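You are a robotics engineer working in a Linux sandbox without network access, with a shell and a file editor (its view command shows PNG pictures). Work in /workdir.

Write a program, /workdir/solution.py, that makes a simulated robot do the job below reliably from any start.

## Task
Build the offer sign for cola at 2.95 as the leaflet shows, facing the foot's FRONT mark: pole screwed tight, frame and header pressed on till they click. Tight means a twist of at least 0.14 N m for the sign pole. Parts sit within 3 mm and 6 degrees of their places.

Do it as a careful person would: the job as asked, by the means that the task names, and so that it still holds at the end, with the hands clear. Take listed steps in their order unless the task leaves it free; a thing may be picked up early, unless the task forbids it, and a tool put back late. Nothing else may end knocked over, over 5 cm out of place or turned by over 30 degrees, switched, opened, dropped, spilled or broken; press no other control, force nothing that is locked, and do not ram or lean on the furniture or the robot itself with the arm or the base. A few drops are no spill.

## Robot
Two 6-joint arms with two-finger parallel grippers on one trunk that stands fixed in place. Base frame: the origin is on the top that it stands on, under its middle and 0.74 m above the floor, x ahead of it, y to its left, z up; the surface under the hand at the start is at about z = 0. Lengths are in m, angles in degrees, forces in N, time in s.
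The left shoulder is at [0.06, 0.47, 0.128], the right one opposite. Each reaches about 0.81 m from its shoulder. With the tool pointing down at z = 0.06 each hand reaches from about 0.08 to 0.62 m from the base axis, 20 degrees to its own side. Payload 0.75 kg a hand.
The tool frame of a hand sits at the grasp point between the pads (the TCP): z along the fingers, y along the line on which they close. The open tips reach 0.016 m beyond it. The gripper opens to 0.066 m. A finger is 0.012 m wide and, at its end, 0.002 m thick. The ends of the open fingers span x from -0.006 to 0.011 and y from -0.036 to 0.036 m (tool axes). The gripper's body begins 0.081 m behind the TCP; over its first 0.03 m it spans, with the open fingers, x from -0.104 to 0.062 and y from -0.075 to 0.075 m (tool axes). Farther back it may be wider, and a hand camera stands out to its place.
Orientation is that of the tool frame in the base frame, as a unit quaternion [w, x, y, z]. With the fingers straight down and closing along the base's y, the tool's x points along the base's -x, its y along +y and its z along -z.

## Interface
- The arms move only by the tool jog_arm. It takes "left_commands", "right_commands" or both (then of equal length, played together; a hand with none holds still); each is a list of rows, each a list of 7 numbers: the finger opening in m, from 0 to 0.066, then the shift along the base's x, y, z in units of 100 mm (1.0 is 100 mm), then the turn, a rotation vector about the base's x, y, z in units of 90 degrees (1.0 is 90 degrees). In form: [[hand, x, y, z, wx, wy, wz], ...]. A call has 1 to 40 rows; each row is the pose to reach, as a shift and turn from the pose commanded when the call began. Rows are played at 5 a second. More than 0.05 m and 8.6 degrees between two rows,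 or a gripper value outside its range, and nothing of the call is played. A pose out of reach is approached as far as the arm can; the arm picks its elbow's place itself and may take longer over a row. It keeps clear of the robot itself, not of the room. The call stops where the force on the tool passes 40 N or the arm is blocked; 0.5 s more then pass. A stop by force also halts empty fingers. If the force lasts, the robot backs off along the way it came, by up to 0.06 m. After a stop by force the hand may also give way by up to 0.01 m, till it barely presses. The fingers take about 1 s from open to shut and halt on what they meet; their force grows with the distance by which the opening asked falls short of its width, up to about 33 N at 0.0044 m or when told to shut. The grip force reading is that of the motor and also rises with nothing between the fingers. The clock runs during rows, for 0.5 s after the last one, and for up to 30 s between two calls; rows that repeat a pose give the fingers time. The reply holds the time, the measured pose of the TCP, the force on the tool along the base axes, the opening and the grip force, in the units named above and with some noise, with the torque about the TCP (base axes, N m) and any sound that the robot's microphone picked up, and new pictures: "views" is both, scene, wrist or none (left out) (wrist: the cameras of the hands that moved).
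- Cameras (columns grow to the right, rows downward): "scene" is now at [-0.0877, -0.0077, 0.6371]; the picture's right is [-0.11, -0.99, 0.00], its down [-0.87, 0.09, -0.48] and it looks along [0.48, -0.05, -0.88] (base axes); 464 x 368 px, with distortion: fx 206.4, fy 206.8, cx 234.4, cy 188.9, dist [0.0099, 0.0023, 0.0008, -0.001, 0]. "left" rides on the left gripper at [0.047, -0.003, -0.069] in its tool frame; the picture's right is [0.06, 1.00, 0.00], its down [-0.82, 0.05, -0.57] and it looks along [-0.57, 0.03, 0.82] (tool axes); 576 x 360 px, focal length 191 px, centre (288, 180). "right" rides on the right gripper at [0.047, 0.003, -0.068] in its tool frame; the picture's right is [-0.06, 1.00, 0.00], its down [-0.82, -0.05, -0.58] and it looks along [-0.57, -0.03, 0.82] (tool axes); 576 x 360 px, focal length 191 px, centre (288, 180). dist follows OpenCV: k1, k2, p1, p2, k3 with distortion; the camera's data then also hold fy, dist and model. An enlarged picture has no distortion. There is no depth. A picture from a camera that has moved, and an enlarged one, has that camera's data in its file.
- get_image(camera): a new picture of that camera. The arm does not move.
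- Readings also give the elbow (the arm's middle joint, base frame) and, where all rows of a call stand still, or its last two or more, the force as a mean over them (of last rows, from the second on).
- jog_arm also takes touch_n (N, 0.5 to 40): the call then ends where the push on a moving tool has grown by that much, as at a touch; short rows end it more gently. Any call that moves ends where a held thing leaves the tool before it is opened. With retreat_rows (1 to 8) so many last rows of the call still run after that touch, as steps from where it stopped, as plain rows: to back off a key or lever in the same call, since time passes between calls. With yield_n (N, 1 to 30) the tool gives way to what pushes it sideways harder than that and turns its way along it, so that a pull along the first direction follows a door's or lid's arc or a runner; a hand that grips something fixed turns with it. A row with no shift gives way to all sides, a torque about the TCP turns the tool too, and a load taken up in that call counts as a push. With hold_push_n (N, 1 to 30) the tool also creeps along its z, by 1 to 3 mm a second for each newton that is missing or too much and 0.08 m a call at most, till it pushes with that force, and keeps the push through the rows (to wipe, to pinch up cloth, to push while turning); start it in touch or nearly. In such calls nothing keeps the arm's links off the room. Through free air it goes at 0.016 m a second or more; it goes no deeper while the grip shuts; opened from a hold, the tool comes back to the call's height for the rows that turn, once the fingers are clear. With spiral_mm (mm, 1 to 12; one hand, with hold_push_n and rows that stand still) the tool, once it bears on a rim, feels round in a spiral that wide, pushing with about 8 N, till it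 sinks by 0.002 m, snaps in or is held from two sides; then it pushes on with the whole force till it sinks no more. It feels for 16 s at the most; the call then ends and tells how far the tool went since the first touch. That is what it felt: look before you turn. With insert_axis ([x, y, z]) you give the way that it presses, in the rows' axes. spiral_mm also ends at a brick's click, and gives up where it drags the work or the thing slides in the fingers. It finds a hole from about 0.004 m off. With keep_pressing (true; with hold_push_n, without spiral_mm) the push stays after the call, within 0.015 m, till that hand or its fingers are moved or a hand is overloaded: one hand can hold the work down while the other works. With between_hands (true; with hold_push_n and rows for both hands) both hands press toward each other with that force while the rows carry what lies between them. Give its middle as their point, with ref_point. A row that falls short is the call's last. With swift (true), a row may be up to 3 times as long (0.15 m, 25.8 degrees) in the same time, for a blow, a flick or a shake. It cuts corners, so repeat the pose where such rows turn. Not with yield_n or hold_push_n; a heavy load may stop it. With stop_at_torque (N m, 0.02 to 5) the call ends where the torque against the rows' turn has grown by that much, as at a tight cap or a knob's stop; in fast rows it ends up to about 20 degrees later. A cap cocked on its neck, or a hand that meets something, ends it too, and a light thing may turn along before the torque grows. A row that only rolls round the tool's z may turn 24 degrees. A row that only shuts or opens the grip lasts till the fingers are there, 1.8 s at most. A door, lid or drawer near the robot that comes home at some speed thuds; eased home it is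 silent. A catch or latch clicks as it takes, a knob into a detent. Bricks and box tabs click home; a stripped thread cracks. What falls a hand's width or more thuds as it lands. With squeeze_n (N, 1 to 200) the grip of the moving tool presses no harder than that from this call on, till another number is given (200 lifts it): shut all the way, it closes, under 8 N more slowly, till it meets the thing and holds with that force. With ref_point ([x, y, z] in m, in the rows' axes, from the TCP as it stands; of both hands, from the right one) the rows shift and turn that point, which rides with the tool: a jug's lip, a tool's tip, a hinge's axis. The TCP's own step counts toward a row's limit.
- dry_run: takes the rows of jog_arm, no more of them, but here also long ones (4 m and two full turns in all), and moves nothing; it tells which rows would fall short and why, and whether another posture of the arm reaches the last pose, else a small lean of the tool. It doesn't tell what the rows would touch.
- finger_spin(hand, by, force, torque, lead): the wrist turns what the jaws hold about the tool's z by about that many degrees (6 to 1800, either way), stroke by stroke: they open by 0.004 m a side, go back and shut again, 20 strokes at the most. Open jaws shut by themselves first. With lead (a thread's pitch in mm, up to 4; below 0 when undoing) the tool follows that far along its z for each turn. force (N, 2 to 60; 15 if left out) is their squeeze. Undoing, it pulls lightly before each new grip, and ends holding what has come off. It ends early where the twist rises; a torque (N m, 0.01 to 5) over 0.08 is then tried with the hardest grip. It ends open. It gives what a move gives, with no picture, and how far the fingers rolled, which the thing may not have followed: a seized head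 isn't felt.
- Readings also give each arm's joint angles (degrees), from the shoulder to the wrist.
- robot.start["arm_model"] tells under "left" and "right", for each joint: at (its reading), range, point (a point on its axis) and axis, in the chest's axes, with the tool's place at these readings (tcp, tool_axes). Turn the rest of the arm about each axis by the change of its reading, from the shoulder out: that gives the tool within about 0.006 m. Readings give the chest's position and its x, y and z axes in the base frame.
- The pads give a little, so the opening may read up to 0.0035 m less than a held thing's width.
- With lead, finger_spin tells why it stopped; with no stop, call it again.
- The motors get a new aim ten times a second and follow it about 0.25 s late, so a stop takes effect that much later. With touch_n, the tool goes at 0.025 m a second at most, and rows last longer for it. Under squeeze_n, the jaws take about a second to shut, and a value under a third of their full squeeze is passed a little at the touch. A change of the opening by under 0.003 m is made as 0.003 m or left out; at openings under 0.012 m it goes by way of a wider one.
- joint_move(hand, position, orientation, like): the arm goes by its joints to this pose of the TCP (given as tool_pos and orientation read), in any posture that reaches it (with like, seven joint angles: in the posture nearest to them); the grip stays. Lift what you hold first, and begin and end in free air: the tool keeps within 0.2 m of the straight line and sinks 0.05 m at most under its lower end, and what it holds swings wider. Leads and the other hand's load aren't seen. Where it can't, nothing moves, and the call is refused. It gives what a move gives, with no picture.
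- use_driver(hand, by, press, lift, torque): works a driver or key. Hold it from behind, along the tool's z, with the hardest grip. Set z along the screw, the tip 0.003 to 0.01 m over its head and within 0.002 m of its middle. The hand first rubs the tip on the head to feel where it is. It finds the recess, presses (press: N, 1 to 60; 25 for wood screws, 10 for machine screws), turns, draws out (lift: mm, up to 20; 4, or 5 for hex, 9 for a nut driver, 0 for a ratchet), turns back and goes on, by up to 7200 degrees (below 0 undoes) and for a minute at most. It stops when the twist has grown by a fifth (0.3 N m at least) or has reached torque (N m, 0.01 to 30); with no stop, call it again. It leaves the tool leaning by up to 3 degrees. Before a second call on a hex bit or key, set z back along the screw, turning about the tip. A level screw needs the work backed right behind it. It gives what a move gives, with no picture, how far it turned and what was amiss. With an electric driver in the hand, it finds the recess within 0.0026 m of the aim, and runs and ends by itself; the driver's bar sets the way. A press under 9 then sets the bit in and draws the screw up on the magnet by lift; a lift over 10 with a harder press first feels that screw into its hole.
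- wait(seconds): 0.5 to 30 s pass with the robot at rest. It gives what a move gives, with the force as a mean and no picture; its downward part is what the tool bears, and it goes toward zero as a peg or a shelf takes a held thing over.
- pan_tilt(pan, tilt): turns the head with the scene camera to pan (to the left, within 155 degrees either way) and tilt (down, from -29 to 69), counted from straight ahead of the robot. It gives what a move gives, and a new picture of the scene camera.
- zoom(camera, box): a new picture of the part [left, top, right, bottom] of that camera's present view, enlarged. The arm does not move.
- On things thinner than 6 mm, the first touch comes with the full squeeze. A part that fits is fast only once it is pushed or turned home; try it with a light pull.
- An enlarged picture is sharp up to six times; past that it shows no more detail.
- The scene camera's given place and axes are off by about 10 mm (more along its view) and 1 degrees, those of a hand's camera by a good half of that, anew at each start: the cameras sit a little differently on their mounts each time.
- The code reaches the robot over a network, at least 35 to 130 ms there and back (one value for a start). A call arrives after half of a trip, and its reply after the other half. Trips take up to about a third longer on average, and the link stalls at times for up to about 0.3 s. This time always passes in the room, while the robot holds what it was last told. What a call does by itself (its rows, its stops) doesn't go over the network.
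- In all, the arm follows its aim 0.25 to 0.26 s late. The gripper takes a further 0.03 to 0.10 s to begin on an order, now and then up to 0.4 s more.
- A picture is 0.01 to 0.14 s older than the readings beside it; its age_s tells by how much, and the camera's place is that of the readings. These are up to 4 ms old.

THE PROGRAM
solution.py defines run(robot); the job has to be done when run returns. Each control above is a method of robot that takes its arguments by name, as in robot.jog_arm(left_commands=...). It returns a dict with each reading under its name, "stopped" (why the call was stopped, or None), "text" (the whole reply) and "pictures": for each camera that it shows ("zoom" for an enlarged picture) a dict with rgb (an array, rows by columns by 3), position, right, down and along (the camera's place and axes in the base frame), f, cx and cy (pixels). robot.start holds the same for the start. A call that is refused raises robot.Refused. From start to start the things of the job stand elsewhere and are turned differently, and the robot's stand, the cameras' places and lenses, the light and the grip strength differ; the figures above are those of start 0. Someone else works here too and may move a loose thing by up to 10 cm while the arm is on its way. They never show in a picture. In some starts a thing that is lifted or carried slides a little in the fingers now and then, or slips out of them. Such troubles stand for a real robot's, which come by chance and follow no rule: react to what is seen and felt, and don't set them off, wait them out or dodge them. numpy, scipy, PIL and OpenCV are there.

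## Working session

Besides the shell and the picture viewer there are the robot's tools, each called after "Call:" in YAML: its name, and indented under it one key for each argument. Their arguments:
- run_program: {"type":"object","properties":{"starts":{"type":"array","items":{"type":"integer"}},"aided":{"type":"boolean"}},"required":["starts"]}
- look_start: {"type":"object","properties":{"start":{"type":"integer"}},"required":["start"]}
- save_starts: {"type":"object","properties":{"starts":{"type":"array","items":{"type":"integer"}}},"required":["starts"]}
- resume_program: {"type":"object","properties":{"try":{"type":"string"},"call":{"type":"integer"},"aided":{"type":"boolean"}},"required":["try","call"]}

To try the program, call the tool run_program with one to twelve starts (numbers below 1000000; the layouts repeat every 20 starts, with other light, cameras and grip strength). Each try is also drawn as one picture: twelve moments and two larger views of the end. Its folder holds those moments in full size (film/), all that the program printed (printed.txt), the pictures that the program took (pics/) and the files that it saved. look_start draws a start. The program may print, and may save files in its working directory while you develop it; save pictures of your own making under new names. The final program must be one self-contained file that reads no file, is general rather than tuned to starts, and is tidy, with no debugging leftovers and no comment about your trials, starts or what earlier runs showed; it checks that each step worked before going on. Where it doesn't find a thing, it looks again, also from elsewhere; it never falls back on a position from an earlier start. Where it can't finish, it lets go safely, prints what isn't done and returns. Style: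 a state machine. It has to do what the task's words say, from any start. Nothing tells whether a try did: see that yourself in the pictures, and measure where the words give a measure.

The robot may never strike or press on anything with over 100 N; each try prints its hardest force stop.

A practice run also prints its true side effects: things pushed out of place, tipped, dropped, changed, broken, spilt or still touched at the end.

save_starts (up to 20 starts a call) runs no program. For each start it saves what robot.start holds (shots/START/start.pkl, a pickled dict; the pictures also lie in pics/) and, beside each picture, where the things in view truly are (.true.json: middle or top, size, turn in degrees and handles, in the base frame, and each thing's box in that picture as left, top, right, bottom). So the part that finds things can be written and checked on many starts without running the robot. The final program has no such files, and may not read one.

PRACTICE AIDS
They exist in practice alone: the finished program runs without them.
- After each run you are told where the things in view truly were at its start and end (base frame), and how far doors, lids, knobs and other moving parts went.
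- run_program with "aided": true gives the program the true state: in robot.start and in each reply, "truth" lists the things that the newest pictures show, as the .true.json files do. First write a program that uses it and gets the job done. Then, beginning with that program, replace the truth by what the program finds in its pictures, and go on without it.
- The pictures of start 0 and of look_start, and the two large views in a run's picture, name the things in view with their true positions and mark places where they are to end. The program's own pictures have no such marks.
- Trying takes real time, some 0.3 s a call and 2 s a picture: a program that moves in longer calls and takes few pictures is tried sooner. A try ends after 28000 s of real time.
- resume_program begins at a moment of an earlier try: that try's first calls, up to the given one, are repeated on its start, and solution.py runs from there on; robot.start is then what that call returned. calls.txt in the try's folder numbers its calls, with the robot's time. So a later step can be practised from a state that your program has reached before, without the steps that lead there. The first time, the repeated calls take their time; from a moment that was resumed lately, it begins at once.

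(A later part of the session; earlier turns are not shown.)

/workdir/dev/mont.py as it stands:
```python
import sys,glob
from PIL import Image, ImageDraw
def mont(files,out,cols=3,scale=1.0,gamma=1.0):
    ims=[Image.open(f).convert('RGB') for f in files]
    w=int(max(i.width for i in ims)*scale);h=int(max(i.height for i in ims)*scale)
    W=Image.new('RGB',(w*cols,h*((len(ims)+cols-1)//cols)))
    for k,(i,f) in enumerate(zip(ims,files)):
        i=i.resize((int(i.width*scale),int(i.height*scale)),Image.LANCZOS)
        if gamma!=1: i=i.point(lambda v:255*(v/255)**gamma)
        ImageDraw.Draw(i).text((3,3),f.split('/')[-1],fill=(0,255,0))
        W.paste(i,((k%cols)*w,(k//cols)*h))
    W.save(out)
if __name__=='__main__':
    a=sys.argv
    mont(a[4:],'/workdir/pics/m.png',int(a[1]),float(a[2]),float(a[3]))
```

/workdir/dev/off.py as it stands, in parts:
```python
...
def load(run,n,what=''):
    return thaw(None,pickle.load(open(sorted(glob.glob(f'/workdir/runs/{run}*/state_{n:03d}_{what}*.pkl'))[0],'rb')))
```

```bash
cd /workdir && sed 's/stops so far.*//' runs/021_start13/printed.txt | grep -v 'stopped=None | $' | cut -c1-200 | head -230
```

```text
    #1 left sees left fingers: q 0.88 off [ 2.2 -0.3 -4.4 -0.1 -0.1 -0.5] chi 2 sd [0.1 0.1 0.2 0.3 0.4 0.2] 
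    #2 right sees right fingers: q 0.87 off [ 0.8 -7.6 -3.1  0.3  0.4 -0.1] chi 3 sd [0.1 0.1 0.2 0.3 0.4 0.2] 
== survey pole #2 t=0.0 cpu=1 
    #7 scene sees foot: q 0.92 off [-0.   0.  -5.3 -0.4  0.4  0. ] chi 0 sd [0.4 0.1 0.7 0.2 0.2 0.1] 
    examined foot by scene: best 1.10 next 0.63 at [250.3  -4.7  -5.4] z [0. 0. 1.]
    #11 scene sees holder: q 0.59 off [ 0.  -0.   3.4  0.2  1.  -0. ] chi 6 sd [0.3 0.2 0.5 0.2 0.2 0.1] 
    examined holder by scene: best 0.99 next 0.59 at [ 272.6 -249.1    3.4] z [ 0. -0.  1.]
    #13 scene sees frame: q 0.79 off [-0.  -0.   0.   0.5 -0.4 -0. ] chi 1 sd [0.3 0.3 0.6 0.2 0.1 0.1] 
    examined frame by scene: best 0.95 next 0.53 at [201.5 281.8  -0. ] z [-0. -0.  1.]
    #15 scene sees header: q 0.82 off [-0.  -0.  -1.6 -0.9 -1.4  0. ] chi 11 sd [0.8 0.5 1.2 0.3 0.2 0.1] 
    examined header by scene: best 0.97 next 0.82 at [334.6 224.6  -1.6] z [-0.  0.  1.]
    #19 scene sees pole: q 0.39 off [-0.  -0.  -0.  -0.   0.2 -0. ] chi 0 sd [ 0.4  0.2  1.2  0.2  0.2 12. ] 
    examined pole by scene: best 0.40 next 0.22 at [129.6  90.   -0. ] z [0. 0. 1.]
== pick pole #19 t=6.1 cpu=15 left pad [ 0.  0. 44.] z [ 0.  0. -1.] x [0.9 0.5 0. ] open 42
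    examined pole by left: best 0.23 next 0.12 at [136.4  90.6  -2.6] z [-0. -0.  1.]
Setback in pick: the pole is not where it was.
== recover pole #22 t=26.5 cpu=17 
== survey pole #24 t=34.2 cpu=17 
    #27 scene sees pole: q 0.40 off [-0.  -0.  -0.1  0.   0.1 -0. ] chi 0 sd [ 0.4  0.2  1.2  0.2  0.2 12. ] 
    examined pole by scene: best 0.40 next 0.22 at [129.9  90.   -0.1] z [ 0. -0.  1.]
== pick pole #27 t=34.2 cpu=23 left pad [ 0.  0. 44.] z [ 0.  0. -1.] x [-0.9 -0.5  0. ] open 42
    #30 left sees pole: q 0.37 off [  0.    0.  -10.1   0.3   0.9   1.3] chi 2 sd [ 0.2  0.2  1.   0.3  0.2 12.2] 
    examined pole by left: best 0.37 next 0.17 at [131.7  84.7  -9.9] z [ 0. -0.  1.]
    #31 left sees pole: q 0.32 off [-0.6  1.5 -0.   0.2  0.1  1. ] chi 1 sd [ 0.1  0.2  0.6  0.2  0.1 12. ] 
    #33 left sees pole: q 0.25 off [ 0.2  0.8  3.7  0.1 -0.1  1.6] chi 8 sd [ 0.1  0.1  0.5  0.2  0.1 11.3] 
      there? False [  2.   -4.7 -30.2   1.7  -1.7   1.2]
    #35 arrive left in 2: [ 0.8  0.1 -0.6 -0.2 -0.1  0.4]
    #36 left sees pole: q 0.25 off [ 1.   0.8  5.2 -0.4 -0.3  0.4] chi 19 sd [ 0.1  0.1  0.3  0.2  0.2 10.7] 
      there? False [ 1.1 -0.3  3.6  0.5  0.2  0.8]
    #37 arrive left in 1: [-0.2 -0.4  0.1  0.1 -0.2  0.2]
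    #38 left sees pole: q 0.27 off [ 0.7  0.2  3.9 -0.4 -0.3  0.2] chi 12 sd [ 0.1  0.1  0.3  0.2  0.2 10.4] 
      there? True [ 1.3 -0.5  0.9  0.3 -0.2  0.4]
    #40 left shut on 20.8 force 30.0
    #42 left sees pole: q 0.39 off [ 0.3 -0.7  3.2 -0.5 -0.4  0. ] chi 2 sd [0.1 0.1 0.4 0.3 0.2 1.2] 
== mount pole #42 t=64.0 cpu=28 left pad [-0.2 -0.1 40.8] z [ 0. -0. -1.] x [-0.9 -0.5  0. ] open 42
    #44 left sees pole: q 0.53 off [-0.2  0.1  0.6 -0.4 -0.7  0. ] chi 0 sd [0.1 0.1 0.4 0.2 0.3 1.3] 
    #45 left sees foot: q 0.94 off [ 8.6 -4.2  6.6 -1.6  0.8  4. ] chi 13 sd [0.1 0.1 0.3 0.3 0.4 0.1] 
      there? False [-8.5 -8.7 19.9  1.9  0.2 -3.9]
    #47 arrive left in 2: [-0.1 -0.3  0.4 -0.2 -0.1  0.2]
    #48 left sees pole: q 0.25 off [ 4.5 -3.  -1.  -1.9 -3.   0.1] chi 9 sd [0.2 0.2 0.5 0.2 0.3 1.3] 
    #49 left sees foot: q 0.92 off [-0.1 -1.3  1.1 -0.1  0.3  0. ] chi 2 sd [0.1 0.1 0.2 0.2 0.3 0.1] 
      there? False [ 3.7  2.4 -0.9  1.9 -3.2  0.3]
    #51 arrive left in 2: [-0.6  0.  -1.3 -0.  -0.1 -0.1]
    #52 left sees pole: q 0.28 off [ 0.4 -0.3 -1.9  0.1  0.9  0.1] chi 2 sd [0.2 0.2 0.4 0.2 0.2 1.4] 
    #53 left sees foot: q 0.93 off [-0.3  0.   0.5 -0.1  0.1 -0. ] chi 0 sd [0.1 0.1 0.2 0.2 0.2 0.1] 
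      there? False [-0.2  0.1 -3.2 -0.7  0.4 -0. ]
    #56 arrive left in 3: [ 0.4 -0.2  1.1 -0.1 -0.1 -0.1]
    #57 left sees pole: q 0.50 off [-4.7  3.2  2.6  2.1  2.6 -0.1] chi 11 sd [0.1 0.1 0.3 0.2 0.2 1.5] 
    #58 left sees foot: q 0.93 off [ 0.  -0.2  0.2 -0.1  0.   0. ] chi 0 sd [0.1 0.1 0.2 0.2 0.2 0.1] 
      there? False [-5.6 -3.3  3.4 -1.5  3.  -0.2]
    #61 arrive left in 3: [-0.   0.   0.8 -0.3  0.2  0. ]
    #62 push -8: off [ 0.   1.3  7.5 -0.5  0.   0.3] F [-0.5, 3.5, 20.7]
    #64 left sees pole: q 0.26 off [ 4.4 -2.8 -1.7 -1.8 -2.2 -0.2] chi 9 sd [0.2 0.2 0.5 0.2 0.3 1.5] 
    #65 left sees foot: q 0.92 off [ 0.3 -0.4  0.2 -0.1  0.   0. ] chi 0 sd [0.1 0.1 0.2 0.2 0.2 0.1] 
      there? False [-0.9  2.6 -1.7  0.9 -1.4  0.1]
    #66 arrive left in 1: [-0.5 -0.1  0.5 -0.1 -0.3 -0. ]
    #67 left sees pole: q 0.45 off [-4.7  3.   2.1  1.6  2.6 -0. ] chi 10 sd [0.1 0.1 0.4 0.2 0.3 1.6] 
    #68 left sees foot: q 0.93 off [-0.  -0.1  0.4 -0.1  0.  -0. ] chi 0 sd [0.1 0.1 0.2 0.2 0.2 0.1] 
      there? False [-5.7 -2.7  2.4 -1.6  2.3  0. ]
    #69 arrive left in 1: [ 0.1 -0.2 -0.9  0.1  0.2 -0. ]
    #70 left sees pole: q 0.25 off [ 4.5 -3.1 -0.8 -1.9 -3.1  0.1] chi 9 sd [0.2 0.2 0.7 0.3 0.4 1.6] 
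    #71 left sees foot: q 0.92 off [-0.1 -0.3  0.3 -0.   0.1  0.1] chi 0 sd [0.1 0.1 0.2 0.2 0.3 0.1] 
      there? False [ 4.1  2.7 -1.8  2.1 -3.   0. ]
    #73 arrive left in 2: [-0.2  0.2 -0.1 -0.2 -0.   0.1]
    #74 left sees pole: q 0.42 off [-4.5  3.1  1.2  2.4  3.4 -0.1] chi 10 sd [0.1 0.1 0.4 0.3 0.3 1.6] 
    #75 left sees foot: q 0.93 off [-0.2 -0.1  0.2 -0.   0.  -0. ] chi 0 sd [0.1 0.1 0.2 0.2 0.2 0.1] 
      there? False [-5.6 -2.5  0.8 -2.1  3.8  0. ]
    #78 arrive left in 3: [ 0.4  0.3  1.4 -0.4 -0.1 -0. ]
    #79 push -8: off [-0.3  0.2  7.2 -0.6  0.2  0.4] F [-0.5, 0.9, 21.1]
    #81 left sees pole: q 0.27 off [ 4.9 -3.3 -0.3 -2.8 -4.4  0. ] chi 12 sd [0.2 0.2 0.6 0.3 0.4 1.6] 
    #82 left sees foot: q 0.92 off [ 0.1 -0.3  0.2 -0.1  0.   0. ] chi 0 sd [0.1 0.1 0.2 0.2 0.2 0.1] 
      there? False [ 0.9  1.2  1.6  2.4 -3.4  0.3]
    #84 arrive left in 2: [-0.4 -0.1  0.6 -0.1  0.2  0. ]
    #85 left sees pole: q 0.26 off [ 0.2 -0.2 -1.6  0.1  0.8  0.1] chi 1 sd [0.1 0.2 0.5 0.2 0.2 1.7] 
    #86 left sees foot: q 0.93 off [-0.1  0.1  0.   0.   0.  -0. ] chi 0 sd [0.1 0.1 0.2 0.2 0.2 0.1] 
      there? True [-0.2 -0.  -0.6 -0.8  0.4  0.2]
    #87 push -8: off [-0.2  1.   5.2 -0.4  0.4  0.3] F [-0.3, 0.9, 20.5]
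    #89 left sees pole: q 0.29 off [ 0.6 -0.5 -0.4 -0.8 -1.1 -0. ] chi 1 sd [0.2 0.2 0.5 0.2 0.2 1.8] 
    #90 left sees foot: q 0.93 off [ 0.1  0.2 -0.   0.   0.  -0. ] chi 0 sd [0.1 0.1 0.2 0.2 0.2 0.1] 
      there? False [-4.5  1.5  1.   0.5  0.1  0.3]
    #91 arrive left in 1: [-0.4 -0.3  0.3 -0.1 -0.   0. ]
    #92 left sees pole: q 0.28 off [-0.  -0.1 -0.1 -0.1  0.  -0. ] chi 0 sd [0.1 0.2 0.5 0.2 0.2 1.8] 
    #93 left sees foot: q 0.92 off [-0.1  0.2 -0.1  0.   0.  -0. ] chi 0 sd [0.1 0.1 0.2 0.2 0.2 0.1] 
      there? True [-0.7 -0.2  0.2 -0.  -0.   0. ]
    #94 push -8: off [-1.6  1.2  3.9 -0.1  0.1  0.1] F [-3.6, 7.0, 17.5]
    #96 push -4: off [-1.6  1.3  3.8  0.   0.2  0.1] F [-2.4, 4.3, 13.4]
== screw pole #99 t=146.6 cpu=32 
    #102 left sees foot: q 0.94 off [0.5 2.5 0.2 0.6 0.2 0.1] chi 1 sd [0.  0.1 0.2 0.2 0.2 0.1] 
    #106 arrive left in 4: [ 0.8  2.   1.3  0.1 -0.2 -0.1]
    #107 left sees foot: q 0.92 off [-0.  -1.3 -0.1  0.1  0.1 -0.2] chi 1 sd [0.1 0.1 0.1 0.2 0.2 0.1] 
    #109 arrive left in 2: [0.1 0.6 0.1 0.  0.1 0.1]
    #110 left shut on 7.4 force 21.4
Setback in screw: the pole is not where it was.
== recover pole #110 t=170.5 cpu=32 
== survey pole #113 t=180.7 cpu=33 
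    #116 scene sees pole: q 0.46 off [-0.  -0.  -0.6 -0.  -0.1 -0. ] chi 0 sd [0.6 0.3 1.  0.5 0.4 0.2] 
    examined pole by scene: best 0.46 next 0.25 at [255.1 154.7  15.2] z [-1.  -0.2 -0.1]
== pick pole #116 t=180.7 cpu=40 left pad [ 0.  0. 44.] z [ 0.9  0.  -0.5] x [-0.5  0.  -0.9] open 42
    examined pole by left: best 0.28 next 0.19 at [257.5 151.   14.4] z [-1.  -0.2 -0.1]
Setback in pick: the pole is not where it was.
== recover pole #119 t=195.0 cpu=42 
== survey pole #121 t=204.7 cpu=43 
    #124 scene sees pole: q 0.47 off [-0.  -0.  -0.4  0.  -0.1 -0. ] chi 0 sd [0.6 0.3 1.  0.5 0.4 0.2] 
    examined pole by scene: best 0.47 next 0.30 at [255.  154.8  15.4] z [-1.  -0.2 -0.1]
== pick pole #124 t=204.7 cpu=48 left pad [ 0.  0. 44.] z [ 0.9  0.  -0.5] x [-0.5  0.  -0.9] open 42
    examined pole by left: best 0.29 next 0.21 at [257.2 151.   14.3] z [-1.  -0.2 -0.1]
Setback in pick: the pole is not where it was.
== recover pole #127 t=217.6 cpu=51 
== survey pole #129 t=227.2 cpu=51 
    #132 scene sees pole: q 0.45 off [-0.1 -0.  -0.6  0.  -0.1  0. ] chi 0 sd [0.6 0.3 1.  0.5 0.5 0.2] 
    examined pole by scene: best 0.45 next 0.28 at [255.3 154.8  15.2] z [-1.  -0.2 -0.1]
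== pick pole #132 t=227.2 cpu=56 left pad [ 0.  0. 44.] z [ 0.9  0.  -0.5] x [-0.5  0.  -0.9] open 42
    examined pole by left: best 0.28 next 0.22 at [257.2 151.   14. ] z [-1.  -0.2 -0.1]
Setback in pick: the pole is not where it was.
== recover pole #135 t=239.8 cpu=58 
== survey pole #137 t=249.5 cpu=58 
    #140 scene sees pole: q 0.45 off [-0.  -0.  -0.6  0.  -0.1 -0. ] chi 0 sd [0.6 0.3 1.  0.5 0.4 0.2] 
    examined pole by scene: best 0.45 next 0.30 at [255.2 154.9  15.3] z [-1.  -0.2 -0.1]
== pick pole #140 t=249.5 cpu=64 left pad [ 0.  0. 44.] z [ 0.9  0.  -0.5] x [-0.5  0.  -0.9] open 42
    #143 left sees pole: q 0.30 off [-0.1 -0.  -1.9  0.4 -0.3  0. ] chi 0 sd [0.3 0.2 0.6 1.3 0.7 0.2] 
    examined pole by left: best 0.30 next 0.23 at [257.1 151.3  14. ] z [-1.  -0.2 -0.1]
    #144 left sees pole: q 0.27 off [ 0.  -0.2  0.4  0.2 -0.3 -0. ] chi 0 sd [0.2 0.1 0.5 1.2 0.6 0.2] 
    #146 left sees pole: q 0.27 off [-0.2 -0.8  1.4  0.3 -0.   0. ] chi 1 sd [0.1 0.1 0.4 1.1 0.5 0.2] 
      there? False [ -2.5  -6.  -29.3   1.6  -2.8   0.7]
    #148 arrive left in 2: [-0.5 -0.3  0.   0.1 -0.1  0.1]
    #149 left sees pole: q 0.24 off [-0.1 -0.3  0.8  0.2 -0.1  0. ] chi 0 sd [0.1 0.1 0.3 1.  0.4 0.2] 
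      there? False [ 0.4 -1.5  0.7 -0.  -0.4  0.1]
    #150 arrive left in 1: [-1.4 -0.3  0.3 -0.1 -0.3  0.3]
    #151 left sees pole: q 0.26 off [-0.  -0.1  0.9  0.1 -0.1 -0. ] chi 1 sd [0.1 0.1 0.3 1.  0.4 0.2] 
      there? False [-0.3 -1.4  1.2 -0.1 -0.4  0.2]
    #152 arrive left in 1: [-0.5 -0.2 -0.5 -0.1 -0.1  0.3]
    #153 left sees pole: q 0.24 off [-0.2  0.   0.8  0.1 -0.1  0. ] chi 1 sd [0.1 0.1 0.3 1.  0.4 0.2] 
      there? True [ 0.7 -1.3  0.2 -0.  -0.2  0.4]
    #155 left shut on 20.8 force 29.7
    #157 left sees pole: q 0.53 off [-0.1  0.3  0.6  0.1 -0.9  0.4] chi 1 sd [0.1 0.1 0.3 1.1 0.5 0.2] 
== mount pole #157 t=282.4 cpu=68 left pad [-0.1 -0.1 44. ] z [ 0.9  0.  -0.5] x [-0.5  0.  -0.9] open 42
    #159 left sees pole: q 0.57 off [ 0.1 -0.1  0.  -0.3 -0.4  0. ] chi 0 sd [0.2 0.2 0.1 0.3 0.4 1.2] 
    #160 left sees foot: q 0.90 off [ -0.3 -11.4   6.3  -2.2   0.3  -0.1] chi 10 sd [0.6 0.5 0.4 0.2 0.3 0.3] 
      there? False [-11.2   1.3  21.3   1.2   1.2  -2.4]
    #164 arrive left in 4: [ 0.5 -0.5 -0.6 -0.3 -0.3 -0. ]
    #165 left sees pole: q 0.48 off [ 3.6 -2.7  0.3 -2.9 -4.1 -0.1] chi 9 sd [0.2 0.2 0.1 0.4 0.5 1.3] 
    #166 left sees foot: q 0.83 off [-0.1 -0.4  0.3 -0.2 -0.  -0. ] chi 0 sd [0.4 0.4 0.2 0.1 0.2 0.2] 
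      there? False [ 4.8 -0.7 -1.4 -0.4 -5.3 -0.2]
    #167 arrive left in 1: [ 0.  -0.2 -0.5  0.  -0.2 -0. ]
    #168 left sees pole: q 0.50 off [ 1.  -0.8  0.2 -1.9 -2.5 -0. ] chi 2 sd [0.2 0.1 0.1 0.4 0.5 1.4] 
    #169 left sees foot: q 0.84 off [-0.3 -0.3 -0.3 -0.   0.  -0. ] chi 0 sd [0.3 0.3 0.2 0.1 0.2 0.2] 
      there? False [ 1.  -0.1 -1.  -0.2 -3.4 -0.1]
    #170 arrive left in 1: [ 0.2  0.5 -0.9  0.2  0.   0.1]
    #171 left sees pole: q 0.54 off [-0.2 -0.   0.4 -0.7 -0.5  0. ] chi 1 sd [0.2 0.1 0.1 0.3 0.5 1.5] 
    #172 left sees foot: q 0.83 off [-0.2  0.1 -0.2 -0.   0.1 -0.1] chi 0 sd [0.3 0.3 0.2 0.1 0.2 0.2] 
      there? False [-0.1  0.1 -1.3 -0.1 -0.8  0. ]
    #175 arrive left in 3: [-0.6 -0.1 -1.4  0.2  0.2 -0.3]
    #176 push -8: off [-1.   0.7  0.3 -0.3  0.1 -0.4] F [-2.5, 2.2, 14.1]
    #178 push -4: off [-1.   0.7  0.3 -0.3  0.1 -0.2] F [0.3, 2.2, 8.6]
== screw pole #181 t=325.9 cpu=69 
    #184 left sees foot: q 0.94 off [-2.5  2.8 -1.1  0.1  0.6 -0.5] chi 2 sd [0.1 0.1 0.2 0.2 0.3 0.1] 
    #186 arrive left in 2: [-0.   0.6  0.6 -0.2 -0.6  0.1]
    #187 left sees foot: q 0.91 off [ 0.3  0.2 -0.1 -0.3  0.1 -0.2] chi 1 sd [0.1 0.1 0.1 0.2 0.2 0.1] 
    #188 arrive left in 1: [-0.2  1.   0.5  0.1 -0.6  0.2]
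    #189 left shut on 27.7 force 17.4
    #191 rolled 300 torque [0.1, -0.05, 0.03] width 0.0277
    #195 left sees foot: q 0.90 off [-0.6  1.3 -0.1 -0.2  0.  -0.4] chi 1 sd [0.1 0.1 0.1 0.2 0.2 0.1] 
    #196 arrive left in 1: [-0.   0.7  0.4  0.2 -0.3  0. ]
    #197 left sees foot: q 0.91 off [-0.2  0.4  0.3 -0.2  0.  -0.1] chi 0 sd [0.1 0.1 0.1 0.2 0.2 0.1] 
    #198 arrive left in 1: [ 0.1  0.5  0.9  0.1 -0.3  0. ]
    #199 left shut on 27.5 force 17.5
    #201 rolled 300 torque [0.03, -0.14, 0.05] width 0.0275
    #205 left sees foot: q 0.90 off [-1.   1.8  0.1 -0.2  0.  -0.5] chi 2 sd [0.1 0.1 0.1 0.2 0.2 0.1] 
    #206 arrive left in 1: [-0.6  0.6  0.3  0.3 -0.4  0.2]
    #207 left sees foot: q 0.91 off [-0.3  0.6 -0.3 -0.1  0.1 -0.2] chi 1 sd [0.1 0.1 0.1 0.2 0.2 0.1] 
    #208 arrive left in 1: [-0.2  0.   0.   0.  -0.2  0. ]
    #209 left shut on 27.5 force 17.8
    #211 rolled 300 torque [0.01, -0.08, 0.07] width 0.0277
    #215 left sees foot: q 0.90 off [-1.   2.1 -0.1 -0.1  0.  -0.5] chi 3 sd [0.1 0.1 0.1 0.2 0.2 0.1] 
    #217 arrive left in 2: [-0.2 -0.7 -0.3  0.1 -0.2  0. ]
    #218 left sees foot: q 0.90 off [-0.6  1.1 -0.4 -0.1  0.  -0.3] chi 1 sd [0.1 0.1 0.1 0.2 0.2 0.1] 
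    #219 arrive left in 1: [-0.7 -0.6 -0.4  0.1 -0.2  0.2]
    #220 left shut on 27.5 force 17.8
    #222 jog_arm t=408.6 stopped=stopped in row 4 (left hand): the torque grew by the amount asked; the commanded pose is now the measured one | 
    #222 rolled 177 torque [-0.14, -0.11, -0.14] width 0.0277
    #226 left sees foot: q 0.91 off [-1.5  3.   0.  -0.1  0.1 -1.1] chi 6 sd [0.1 0.1 0.1 0.2 0.2 0.1] 
    #228 arrive left in 2: [ 0.3 -0.   0.1 -0.3 -0.5 -0.3]
    #229 left sees foot: q 0.91 off [-0.5  1.5 -0.7 -0.1  0.1 -0.3] chi 2 sd [0.1 0.1 0.1 0.2 0.2 0.1] 
    #230 arrive left in 1: [ 1.4 -0.2 -1.3 -0.5 -0.3 -0.3]
    #231 left shut on 27.7 force 30.2
    #232 jog_arm t=423.7 stopped=stopped in row 4 (left hand): the torque grew by the amount asked; the commanded pose is now the measured one | 
    #232 rolled 2 torque [-0.13, 0.0, -0.15] width 0.0277
== check pole #234 t=427.1 cpu=71 
    #235 left sees foot: q 0.93 off [ 0.1  0.8  0.2 -0.   0.1 -0. ] chi 0 sd [0.  0.1 0.1 0.2 0.2 0.1] 
    #236 left sees pole: q 0.43 off [-0.2  0.6  0.2  0.5 -0.2 -0. ] chi 2 sd [0.1 0.1 0.3 0.2 0.1 1.1] 
== pick frame #236 t=427.1 cpu=72 left pad [ 0.  0. 14.] z [ 0.  0. -1.] x [-1.  0.  0.] open 44
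    #239 left sees frame: q 0.74 off [ 0.2 -0.6 -6.3  0.3  1.   0. ] chi 11 sd [0.4 0.9 0.8 0.4 0.2 0.1] 
    examined frame by left: best 0.74 next 0.69 at [208.6 271.6  -6.1] z [ 0. -0.  1.]
    #240 left sees frame: q 0.72 off [-0.2 -1.  -1.6 -0.1  0.4  0. ] chi 2 sd [0.3 0.8 0.7 0.4 0.2 0.1] 
    #242 left sees frame: q 0.69 off [-0.5  0.3  1.8 -0.   0.2 -0.1] chi 3 sd [0.3 0.7 0.5 0.3 0.2 0.1] 
      there? False [  3.3  -2.2 -27.7   0.6  -0.4  -0.5]
    #244 arrive left in 2: [ 1.2 -0.5 -0.9  0.5 -0.1 -0.1]
    #245 left sees frame: q 0.66 off [-0.6  0.4  2.3 -0.1 -0.5 -0.1] chi 5 sd [0.3 0.8 0.4 0.3 0.1 0.1] 
      there? True [ 1.6  0.3  0.6  1.1  0.2 -0.1]
    #247 left shut on 23.7 force 30.3
    #249 left sees frame: q 0.50 off [-0.3  1.4 -0.3 -0.9 -1.1 -0.1] chi 1 sd [0.4 1.  0.4 0.4 0.2 0.1] 
== mount frame #249 t=449.1 cpu=75 left pad [ 1.7 -0.  14.3] z [-0. -0. -1.] x [-1. -0.  0.] open 44
    #251 left sees frame: q 0.46 off [-0.5  0.9  0.2 -0.1  0.  -0.1] chi 0 sd [0.3 0.9 0.5 0.3 0.2 0.1] 
    #252 left sees foot: q 0.82 off [ 1.9 -2.2  2.4 -0.7 -0.4  0. ] chi 2 sd [0.1 0.1 0.3 0.3 0.5 0.1] 
      there? False [ 1.1 -1.2 22.7 -0.8  1.8 -0.2]
    #256 arrive left in 4: [0.3 1.4 0.4 0.1 0.  0.1]
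    #257 left sees frame: q 0.46 off [-0.5  1.   0.6  0.3  0.   0.1] chi 0 sd [0.3 0.7 0.4 0.3 0.2 0.1] 
    #258 left sees foot: q 0.85 off [ 0.2 -0.6  0.3 -0.3 -0.  -0. ] chi 1 sd [0.1 0.1 0.2 0.3 0.4 0.1] 
      there? False [-2.2  1.8  0.9  0.2  0.3  0.2]
    #261 arrive left in 3: [ 0.3  0.2  1.4 -0.1 -0.2  0.1]
    #262 left sees frame: q 0.45 off [-0.3  0.7  0.2 -0.  -0.   0. ] chi 0 sd [0.2 0.5 0.4 0.3 0.2 0.1] 
    #263 left sees foot: q 0.84 off [ 0.1 -0.1  0.3 -0.2 -0.  -0. ] chi 0 sd [0.1 0.1 0.2 0.3 0.4 0.1] 
      there? False [-1.4  0.9  1.4 -0.1 -0.1  0.2]
    #265 arrive left in 2: [-0.3 -0.2  0.7  0.1 -0.2  0.1]
    #266 left sees frame: q 0.45 off [-0.   0.1  0.1 -0.  -0.1 -0. ] chi 0 sd [0.2 0.5 0.4 0.3 0.2 0.1] 
    #267 left sees foot: q 0.85 off [ 0.1 -0.3  0.2 -0.2 -0.  -0. ] chi 0 sd [0.1 0.1 0.2 0.3 0.3 0.1] 
      there? False [-1.3  0.4  0.7  0.1 -0.2  0.2]
    #270 arrive left in 3: [ 0.6  0.3  1.1  0.1 -0.2 -0.1]
    #271 jog_arm t=487.1 stopped=None | heard: snap
    #271 push -8: off [-0.9 -1.   0.7 -0.2 -0.3  0. ] F [2.4, -6.8, 14.9]
== check frame #275 t=492.6 cpu=77 
    #276 left sees foot: q 0.90 off [ 0.1  0.3 -0.1 -0.2 -0.1 -0. ] chi 0 sd [0.1 0.1 0.2 0.2 0.3 0.1] 
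    #277 left sees frame: q 0.58 off [-0.2 -1.3 -0.5  0.5  0.2 -0.1] chi 2 sd [0.3 0.7 0.6 0.4 0.2 0.1] 
Setback in choose: the left arm has no free way.
== recover cola #277 t=492.6 cpu=83 
== survey cola #279 t=503.8 cpu=83 
== pick cola #279 t=503.8 cpu=83 right pad [ 0.  0. 60.] z [-0.5  0.  -0.9] x [ 0.9  0.  -0.5] open 24
    #282 right sees holder: q 0.63 off [ 7.8 10.5 -1.   1.8  0.9 -3.5] chi 3 sd [0.6 0.8 0.8 0.6 0.5 0.3] 
    #283 right sees cola: q 0.35 off [ 0.4 -0.2  0.  -0.5 -0.3 -1. ] chi 2 sd [0.9 1.2 1.1 0.7 0.4 0.1] 
    #285 right sees cola: q 0.29 off [ 1.1  1.   1.2 -0.4  0.  -0.9] chi 6 sd [0.8 1.1 0.8 0.5 0.3 0.2] 
```

```bash
cd /workdir && sed 's/stops so far.*//' runs/021_start13/printed.txt | grep -v 'stopped=None | $' | cut -c1-180 | sed -n '231,400p'
```

```text
      there? False [  8.4   0.2 -32.5  -0.3  -0.2  -1.4]
    #287 arrive right in 2: [-0.5  0.4 -1.3 -0.1  0.  -0. ]
    #288 right sees cola: q 0.49 off [ 0.6  2.2  0.8 -0.1  0.5  0.8] chi 5 sd [0.7 0.8 0.6 0.3 0.3 0.1] 
      there? True [ 1.8 -0.3 -1.4  1.  -0.4  0.9]
    #290 right shut on 2.9 force 30.3
    #292 right sees cola: q 0.59 off [ 3.   4.   3.5 -0.5  0.5 -0.1] chi 4 sd [0.4 0.5 1.3 1.1 1.  0.2] 
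== mount cola #292 t=520.5 cpu=84 right pad [ 5.4 -0.4 56.3] z [-0.5  0.  -0.9] x [ 0.9  0.  -0.5] open 24
    #294 right sees cola: q 0.55 off [-0.2  0.1  0.4  1.1  0.5 -0.1] chi 1 sd [0.2 0.6 1.4 1.  0.2 0.2] 
    #296 right sees frame: q 0.65 off [ 2.2  0.3  0.2 -0.2 -0.2  0.4] chi 1 sd [0.3 0.6 1.2 0.6 0.2 0.1] 
      there? False [-3.2  3.  20.5 -1.1  0.1 -2. ]
    #300 arrive right in 4: [ 0.8  0.3 -3.3 -0.  -0.4 -0.1]
    #301 right sees cola: q 0.54 off [ 0.5 -1.1 -0.6 -1.9 -0.5 -0.2] chi 1 sd [0.2 0.6 1.3 1.3 0.3 0.2] 
    #303 right sees frame: q 0.74 off [ 0.3 -0.   0.9 -0.4 -0.   0.8] chi 3 sd [0.3 0.6 0.9 0.3 0.2 0.1] 
      there? False [ 2.7  2.1 -4.9 -0.1 -1.8 -0.8]
    #305 arrive right in 2: [-0.1  0.2 -0.  -0.   0.   0.1]
    #306 right sees cola: q 0.57 off [ 0.  -0.2  0.5  0.1 -0.1  0.2] chi 0 sd [0.2 0.7 1.4 1.2 0.3 0.1] 
    #308 right sees frame: q 0.78 off [ 0.2 -0.1  0.8 -0.3 -0.1  0.4] chi 1 sd [0.3 0.6 0.9 0.2 0.2 0.1] 
      there? False [ 0.8  1.5 -0.6  0.3  0.4  0.3]
    #309 arrive right in 1: [0.3 0.4 0.5 0.2 0.2 0.2]
    #310 right sees cola: q 0.57 off [ 0.  -0.3  0.6 -0.  -0.   0.1] chi 0 sd [0.2 0.6 1.2 1.2 0.3 0.1] 
    #312 right sees frame: q 0.76 off [ 0.3 -0.2  0.5 -0.2 -0.1  0.3] chi 1 sd [0.2 0.5 0.8 0.2 0.2 0.1] 
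      there? False [1.5 1.6 0.2 0.3 0.3 0.3]
    #314 arrive right in 2: [-0.3 -0.5 -1.2  0.1  0.1  0. ]
    #315 push -8: off [-2.9 -0.7 -5.2 -0.3 -0.4  0.7] F [1.2, 7.3, 5.6]
    #317 push -4: off [-2.1 -0.3  1.4  0.5 -0.4  0.4] F [0.7, 2.8, 8.0]
== check cola #320 t=561.4 cpu=85 
    #322 right sees frame: q 0.66 off [ 0.1 -0.6  1.1 -0.1  0.   1.1] chi 3 sd [0.3 0.7 0.7 0.2 0.1 0.1] 
    #323 right sees cola: q 0.50 off [-0.2  0.7  0.5  0.2 -0.2  0.5] chi 1 sd [0.4 1.1 0.6 0.3 0.2 0.1] 
== pick two #323 t=561.4 cpu=86 right pad [ 0.  0. 60.] z [-0.3  0.  -1. ] x [ 1.   0.  -0.3] open 24
    #326 right sees holder: q 0.65 off [-2.5  0.4 -3.1 -0.3  0.6 -0.4] chi 2 sd [0.1 0.1 0.2 0.2 0.3 0.1] 
    #327 right sees two: q 0.57 off [-0.3  0.1 -0.4 -0.1 -0.2 -0.2] chi 0 sd [0.6 0.7 0.9 0.4 0.3 0.2] 
    #329 right sees two: q 0.58 off [ 0.2  0.1 -0.1  0.  -0.  -0.1] chi 0 sd [0.6 0.7 0.8 0.4 0.3 0.2] 
      there? False [  3.4  -1.6 -33.8   0.3  -1.6  -0.9]
    #331 arrive right in 2: [ 0.4  0.1 -1.7  0.3 -0.5 -0.2]
    #332 right sees two: q 0.60 off [ 0.7  0.1  0.  -0.1  0.  -0.2] chi 0 sd [0.6 0.7 0.7 0.4 0.3 0.2] 
      there? True [ 1.  -0.4 -1.2  0.2 -0.7 -0.5]
    #334 right shut on 2.9 force 29.9
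    #336 right sees two: q 0.63 off [ 0.2  0.4 -1.1 -0.5  0.4 -0.2] chi 0 sd [0.4 0.5 1.6 0.7 0.7 0.2] 
== mount two #336 t=577.9 cpu=87 right pad [ 1.1 -0.1 61.1] z [-0.3  0.  -1. ] x [ 1.   0.  -0.3] open 24
    #337 jog_arm t=587.0 stopped=None | right hand out of reach, approached as far as the arm can: row 34 (row 34: the arm can't take that pose from this posture; short by 0.009 m 
    #339 right sees two: q 0.58 off [-0.3  0.2 -0.1 -0.1  0.2  0.1] chi 1 sd [0.7 0.5 1.3 0.9 0.1 0.6] 
    #341 right sees frame: q 0.46 off [ 2.   0.9  2.3  0.1 -0.3  0.1] chi 1 sd [0.3 0.5 0.4 0.5 0.5 0.5] 
      there? False [  -3.8 -125.8  -67.3  -27.1    5.   -14.7]
    #345 arrive right in 4: [   7.8 -124.5 -102.5  -26.3   -1.1   -9.6]
    #346 right sees two: q 0.56 off [-0.2  0.  -0.2 -0.1  0.   0.1] chi 0 sd [0.6 0.4 1.2 0.9 0.1 0.6] 
    #348 right sees frame: q 0.00 off [ 0.2  0.1  0.   0.   0.  -0.1] chi 0 sd [0.5 0.9 1.  0.5 0.5 0.4] REJECTED
Setback in mount: the frame is not where it was.
== recover two #348 t=604.2 cpu=88 
    #350 jog_arm t=609.4 stopped=stopped in row 4 (right hand): the force on the tool passed its limit at 56 N (the readings are from after the stop); the commanded pose is now the
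Setback in recover: the right arm was stopped.
== recover two #350 t=609.4 cpu=88 
== survey two #352 t=618.4 cpu=89 
== mount two #352 t=618.4 cpu=89 right pad [ 1.7 -0.3 61.5] z [-0.3  0.  -1. ] x [ 1.   0.  -0.3] open 24
    #354 right sees two: q 0.60 off [-1.3  1.9  1.3  1.9  1.3  0.2] chi 2 sd [0.2 0.4 1.4 0.9 0.4 0.2] 
    #356 right sees frame: q 0.14 off [ 2.1  0.7  1.3  0.2 -0.3  0.3] chi 0 sd [0.3 0.6 1.6 0.5 0.3 0.2] REJECTED
Setback in mount: the frame is not where it was.
== recover two #356 t=624.2 cpu=89 
== survey two #357 t=630.9 cpu=89 
    #359 scene sees foot: q 0.66 off [ 0.  -0.  -0.3 -0.2  0.3 -0. ] chi 0 sd [0.4 0.1 0.7 0.3 0.3 0.1] 
    examined foot by scene: best 0.85 next 0.12 at [258.5   6.7  -0.2] z [0. 0. 1.]
== mount two #359 t=630.9 cpu=90 right pad [ 1.4 -0.3 60. ] z [-0.2  0.  -1. ] x [ 1.  -0.  -0.2] open 24
    #361 right sees two: q 0.60 off [-0.   0.  -0.   0.1  0.1  0. ] chi 0 sd [0.1 0.4 1.5 0.9 0.3 0.2] 
    #363 right sees frame: q 0.83 off [-3.1  8.6 -0.1  0.4  1.2  7.2] chi 46 sd [0.5 0.8 1.  0.6 0.4 0.1] 
      there? False [16.2  2.6 12.8  1.2 -7.4 -1.6]
    #367 arrive right in 4: [ 1.4  1.5 -3.8 -0.1 -0.4 -0.1]
    #368 right sees two: q 0.57 off [-0.5  0.2  0.  -0.1  0.3 -0.1] chi 2 sd [0.2 0.5 1.4 0.9 0.3 0.2] 
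    #370 right sees frame: q 0.70 off [-0.5 -0.4  1.2 -0.1  0.6  1.1] chi 7 sd [0.4 0.7 0.7 0.6 0.3 0.1] 
      there? False [ 1.4  4.2 -5.2 -0.3 -0.4 -0.3]
    #374 arrive right in 4: [-1.7 -0.3 14.3  1.4  1.3  0. ]
    #375 right sees two: q 0.52 off [ 0.1  0.   0.1 -0.3 -0.3  0. ] chi 0 sd [0.2 0.6 1.4 1.1 0.3 0.2] 
    #377 right sees frame: q 0.80 off [-0.3 -0.9  0.2 -0.3  0.2  0.7] chi 3 sd [0.4 0.7 1.  0.6 0.3 0.1] 
      there? False [-0.9  1.6 14.6  1.7  1.2 -0.1]
    #381 arrive right in 4: [-1.2 -2.1 -6.2 -0.6 -0.4  0.2]
    #382 right sees two: q 0.45 off [-1.5  1.  -2.6  2.   1.6  0.3] chi 14 sd [0.3 0.7 1.9 1.4 0.4 0.3] 
    #384 right sees frame: q 0.81 off [ 0.1 -0.   0.6 -0.3  0.1  0.5] chi 2 sd [0.4 0.8 1.  0.5 0.3 0.1] 
      there? False [-1.6 -1.9 -9.3 -0.9  2.4  0.7]
    #388 arrive right in 4: [ 0.2 -0.7 -6.2 -0.9 -0.7 -0. ]
    #389 push -8: off [-1.1 -2.1  8.1  1.2 -0.5 -0.2] F [0.2, 0.0, 12.0]
    #391 right sees two: q 0.45 off [ 1.2 -0.6  2.9 -2.1 -1.7 -0.2] chi 16 sd [0.2 0.6 1.7 1.3 0.4 0.3] 
    #393 right sees frame: q 0.84 off [ 0.5 -0.2  0.8 -0.1 -0.2  0.2] chi 1 sd [0.3 0.6 0.7 0.5 0.3 0.1] 
      there? False [ 3.7  0.8 20.9  1.3 -2.1 -0.1]
    #397 arrive right in 4: [-1.5 -0.6 14.2  1.2  0.8  0.2]
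    #398 right sees two: q 0.51 off [-0.2  0.1 -0.1  0.5  0.4 -0. ] chi 0 sd [0.2 0.6 1.4 1.  0.3 0.2] 
    #400 right sees frame: q 0.80 off [-0.4 -0.5  0.3 -0.2  0.2  0.3] chi 1 sd [0.3 0.6 0.9 0.5 0.3 0.1] 
      there? False [-1.1  1.1 14.   1.4  1.6  0.2]
    #404 arrive right in 4: [ 1.2  0.4 -0.3 -0.3 -0.1 -0.2]
    #405 right sees two: q 0.56 off [ 0.1  0.  -0.   0.2 -0.1 -0.1] chi 0 sd [0.2 0.5 1.4 1.1 0.3 0.2] 
    #407 right sees frame: q 0.84 off [ 0.2  0.   0.1 -0.3  0.1  0.3] chi 1 sd [0.3 0.6 0.6 0.5 0.3 0.1] 
      there? False [ 1.9  1.4 -0.6  0.   0.3 -0.3]
    #411 arrive right in 4: [ 0.8  0.3  1.  -0.1 -0.1  0. ]
    #412 right sees two: q 0.56 off [-0.1  0.   0.1  0.3  0.2 -0.1] chi 0 sd [0.2 0.5 1.4 1.  0.3 0.2] 
    #414 right sees frame: q 0.83 off [-0.2  0.2  0.3 -0.3  0.4  0.2] chi 2 sd [0.3 0.5 0.6 0.4 0.3 0.1] 
      there? False [2.1 1.8 0.3 0.3 0.2 0.1]
    #418 arrive right in 4: [-1.3 -2.5 -6.6 -0.6 -0.5  0.5]
    #419 push -8: off [-2.  -0.5 10.3  1.  -0.4  0.2] F [-1.4, -1.4, 30.1]
    #421 right sees two: q 0.52 off [-0.8  0.2  0.1  0.6  0.9  0.2] chi 7 sd [0.2 0.5 1.6 1.  0.3 0.3] 
    #423 right sees frame: q 0.84 off [ 0.3  0.3  0.3 -0.3  0.3  0.1] chi 1 sd [0.3 0.7 0.5 0.4 0.2 0.1] 
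      there? False [ 1.  -3.3 -2.7 -1.7 -0.2  0.7]
    #427 arrive right in 4: [-1.1 -4.5 -6.4 -1.2 -0.8  0.3]
    #428 right sees two: q 0.51 off [-0.4 -0.2 -0.4  0.4  0.3  0.2] chi 3 sd [0.3 0.6 1.9 1.4 0.3 0.3] 
    #430 right sees frame: q 0.84 off [ 0.5  0.2  0.1 -0.1 -0.1  0.1] chi 0 sd [0.4 0.7 0.9 0.4 0.3 0.1] 
      there? False [-0.4 -3.5 -7.1 -1.5 -0.1  0.5]
    #434 arrive right in 4: [10.1  5.5  6.7  0.3  0.3 -0.8]
    #435 right sees two: q 0.07 off [-0.4  1.  -0.5 -2.  -1.6  0.1] chi 2 sd [0.6 1.3 2.  1.3 0.5 0.4] REJECTED
Setback in mount: the two is not where it was.
== recover two #435 t=751.7 cpu=95 
== survey two #436 t=758.1 cpu=95 
== mount two #436 t=758.1 cpu=95 right pad [ 0.7 -0.2 60.2] z [-0.2  0.  -1. ] x [ 1.  -0.  -0.2] open 24
    #438 right sees two: q 0.10 off [-1.8  4.9  4.7 -2.7 -1.9 -0.2] chi 10 sd [0.6 1.4 2.6 3.4 1.7 0.5] REJECTED
Setback in mount: the two is not where it was.
== recover two #438 t=764.0 cpu=95 
== survey two #439 t=770.0 cpu=95 
== mount two #439 t=770.0 cpu=95 right pad [ 0.7 -0.2 60.2] z [-0.2  0.  -1. ] x [ 1.  -0.  -0.2] open 24
    #441 right sees two: q 0.13 off [-1.2  3.   1.2 -7.1 -6.5  1.1] chi 13 sd [1.  2.  3.4 3.9 1.6 0.7] REJECTED
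Setback in mount: the two is not where it was.
== give_up two #441 t=775.6 cpu=96 
== finish two #446 t=791.8 cpu=96 
Not done: two, nine, five, header.
```

```bash
cd /workdir && R=runs/021_start13; python3 dev/mont.py 3 1 1 $R/fit_044*.jpg $R/fit_048*.jpg $R/fit_057*.jpg $R/fit_159*.jpg $R/fit_165*.jpg $R/fit_171*.jpg
```

```text
(no output)
```

View /workdir/pics/m.png

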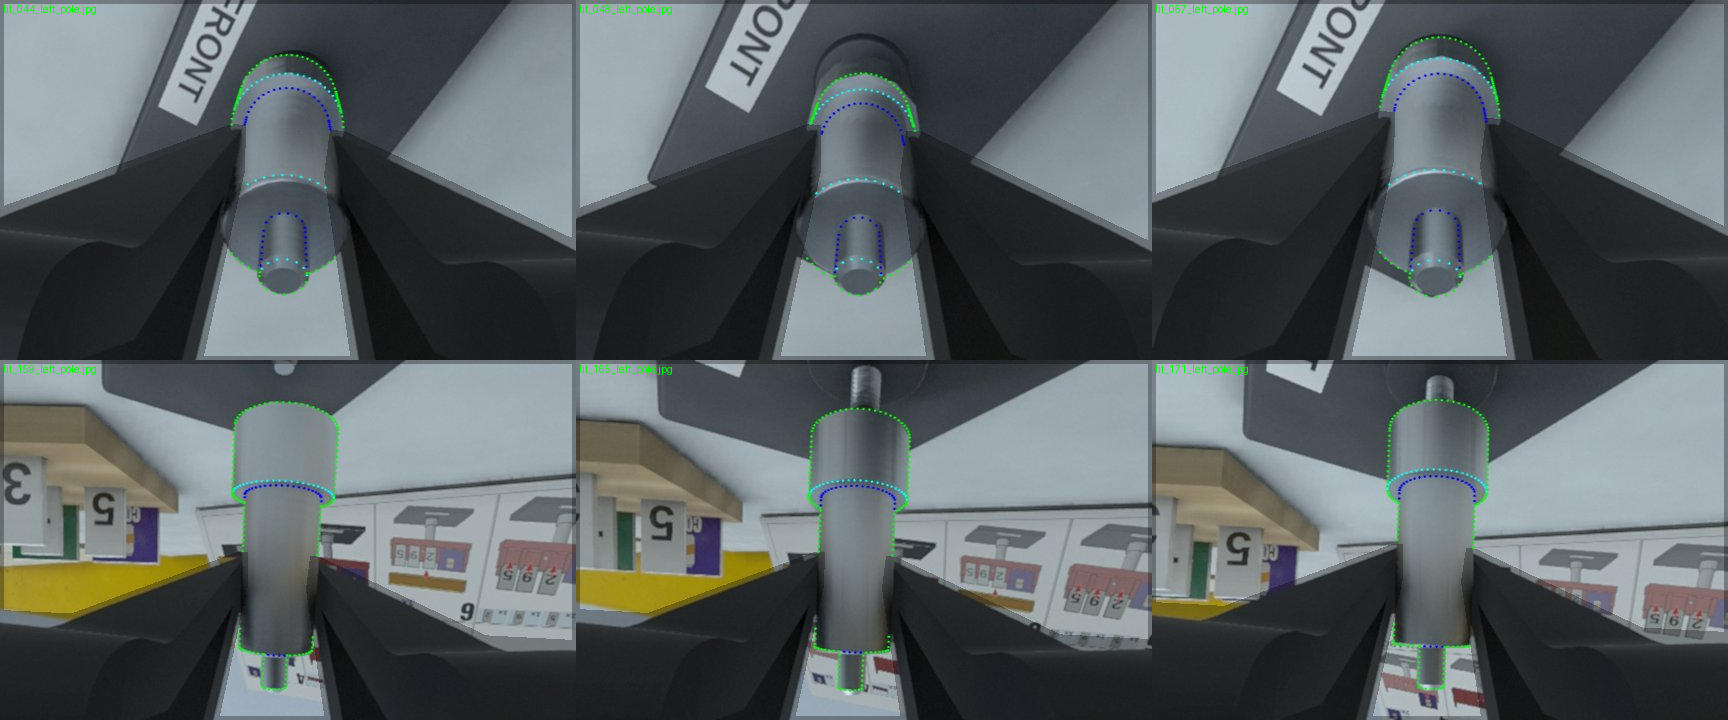

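```bash
cd /workdir && ls runs | tail -30; python3 -c "
import json,glob
f=sorted(glob.glob('shots/0/pics/*.true.json'))[0]
d=json.load(open(f)); print(f); print(json.dumps(d)[:3000])"
```

```text
011_start13
012_start13
013_start13
014_start13
015_start13
016_start13
017_start13
018_start0
018_start1
018_start2
018_start3
018_start4
018_start5
018_start6
018_start7
018_start8
018_start9
019_start10
019_start11
019_start12
019_start13
019_start14
019_start15
019_start16
019_start17
019_start18
019_start19
020_start6
021_start13
022_start13
shots/0/pics/000_left.true.json
{"time_s": 0.0, "things": [{"name": "sign foot", "centre": [0.262, -0.074, 0.016], "size": [0.16, 0.1, 0.031], "yaw": 81.0, "tilt": 0, "foot_top_z": [0.0, 0.031]}, {"name": "cola tile", "centre": [0.312, -0.307, 0.043], "size": [0.066, 0.004, 0.066], "yaw": -126.0, "tilt": 0, "foot_top_z": [0.01, 0.076]}, {"name": "number two tile", "centre": [0.214, -0.35, 0.043], "size": [0.032, 0.004, 0.066], "yaw": -126.0, "tilt": 0, "foot_top_z": [0.01, 0.076]}, {"name": "number nine tile", "centre": [0.182, -0.3, 0.043], "size": [0.032, 0.004, 0.066], "yaw": -126.0, "tilt": 0, "foot_top_z": [0.01, 0.076]}, {"name": "number five tile", "centre": [0.274, -0.265, 0.043], "size": [0.032, 0.004, 0.066], "yaw": -126.0, "tilt": 0, "foot_top_z": [0.01, 0.076]}, {"name": "sign pole", "centre": [0.2, 0.124, 0.013], "size": [0.029, 0.029, 0.074], "yaw": 146.0, "tilt": 95, "foot_top_z": [-0.005, 0.03]}, {"name": "price frame", "centre": [0.327, 0.174, 0.008], "size": [0.204, 0.024, 0.085], "yaw": -105.0, "tilt": 99, "foot_top_z": [-0.01, 0.026], "box": [0, 0, 146, 74]}, {"name": "sign header", "centre": [0.423, 0.104, 0.008], "size": [0.212, 0.016, 0.038], "yaw": 91.0, "tilt": 90, "foot_top_z": [0.0, 0.016], "box": [0, 66, 121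, 104]}, {"name": "tea tile", "centre": [0.265, -0.372, 0.043], "size": [0.066, 0.004, 0.066], "yaw": -126.0, "tilt": 0, "foot_top_z": [0.01, 0.076]}, {"name": "number seven tile", "centre": [0.244, -0.307, 0.043], "size": [0.032, 0.004, 0.066], "yaw": -126.0, "tilt": 0, "foot_top_z": [0.01, 0.076]}, {"name": "number three tile", "centre": [0.216, -0.251, 0.043], "size": [0.032, 0.004, 0.066], "yaw": -126.0, "tilt": 0, "foot_top_z": [0.01, 0.076]}, {"name": "tile holder", "centre": [0.244, -0.307, 0.011], "size": [0.17, 0.15, 0.022], "yaw": -126.0, "tilt": 0, "foot_top_z": [0.0, 0.022]}, {"name": "leaflet", "centre": [0.615, -0.093, 0.133], "size": [0.42, 0.193, 0.265], "yaw": -96.0, "tilt": 0, "foot_top_z": [0.0, 0.265], "box": [0, 141, 99, 177]}]}
```

```bash
cd /workdir && R=runs/021_start13; python3 dev/mont.py 3 1 1 $R/fit_292*.jpg $R/fit_306*.jpg $R/fit_336*.jpg $R/fit_368*.jpg $R/fit_249*.jpg $R/fit_262*.jpg; cp pics/m.png pics/m1.png;  python3 dev/mont.py 2 0.8 1 $R/fit_296*.jpg $R/fit_308*.jpg $R/fit_370*.jpg $R/fit_407*.jpg
```

```text
(no output)
```

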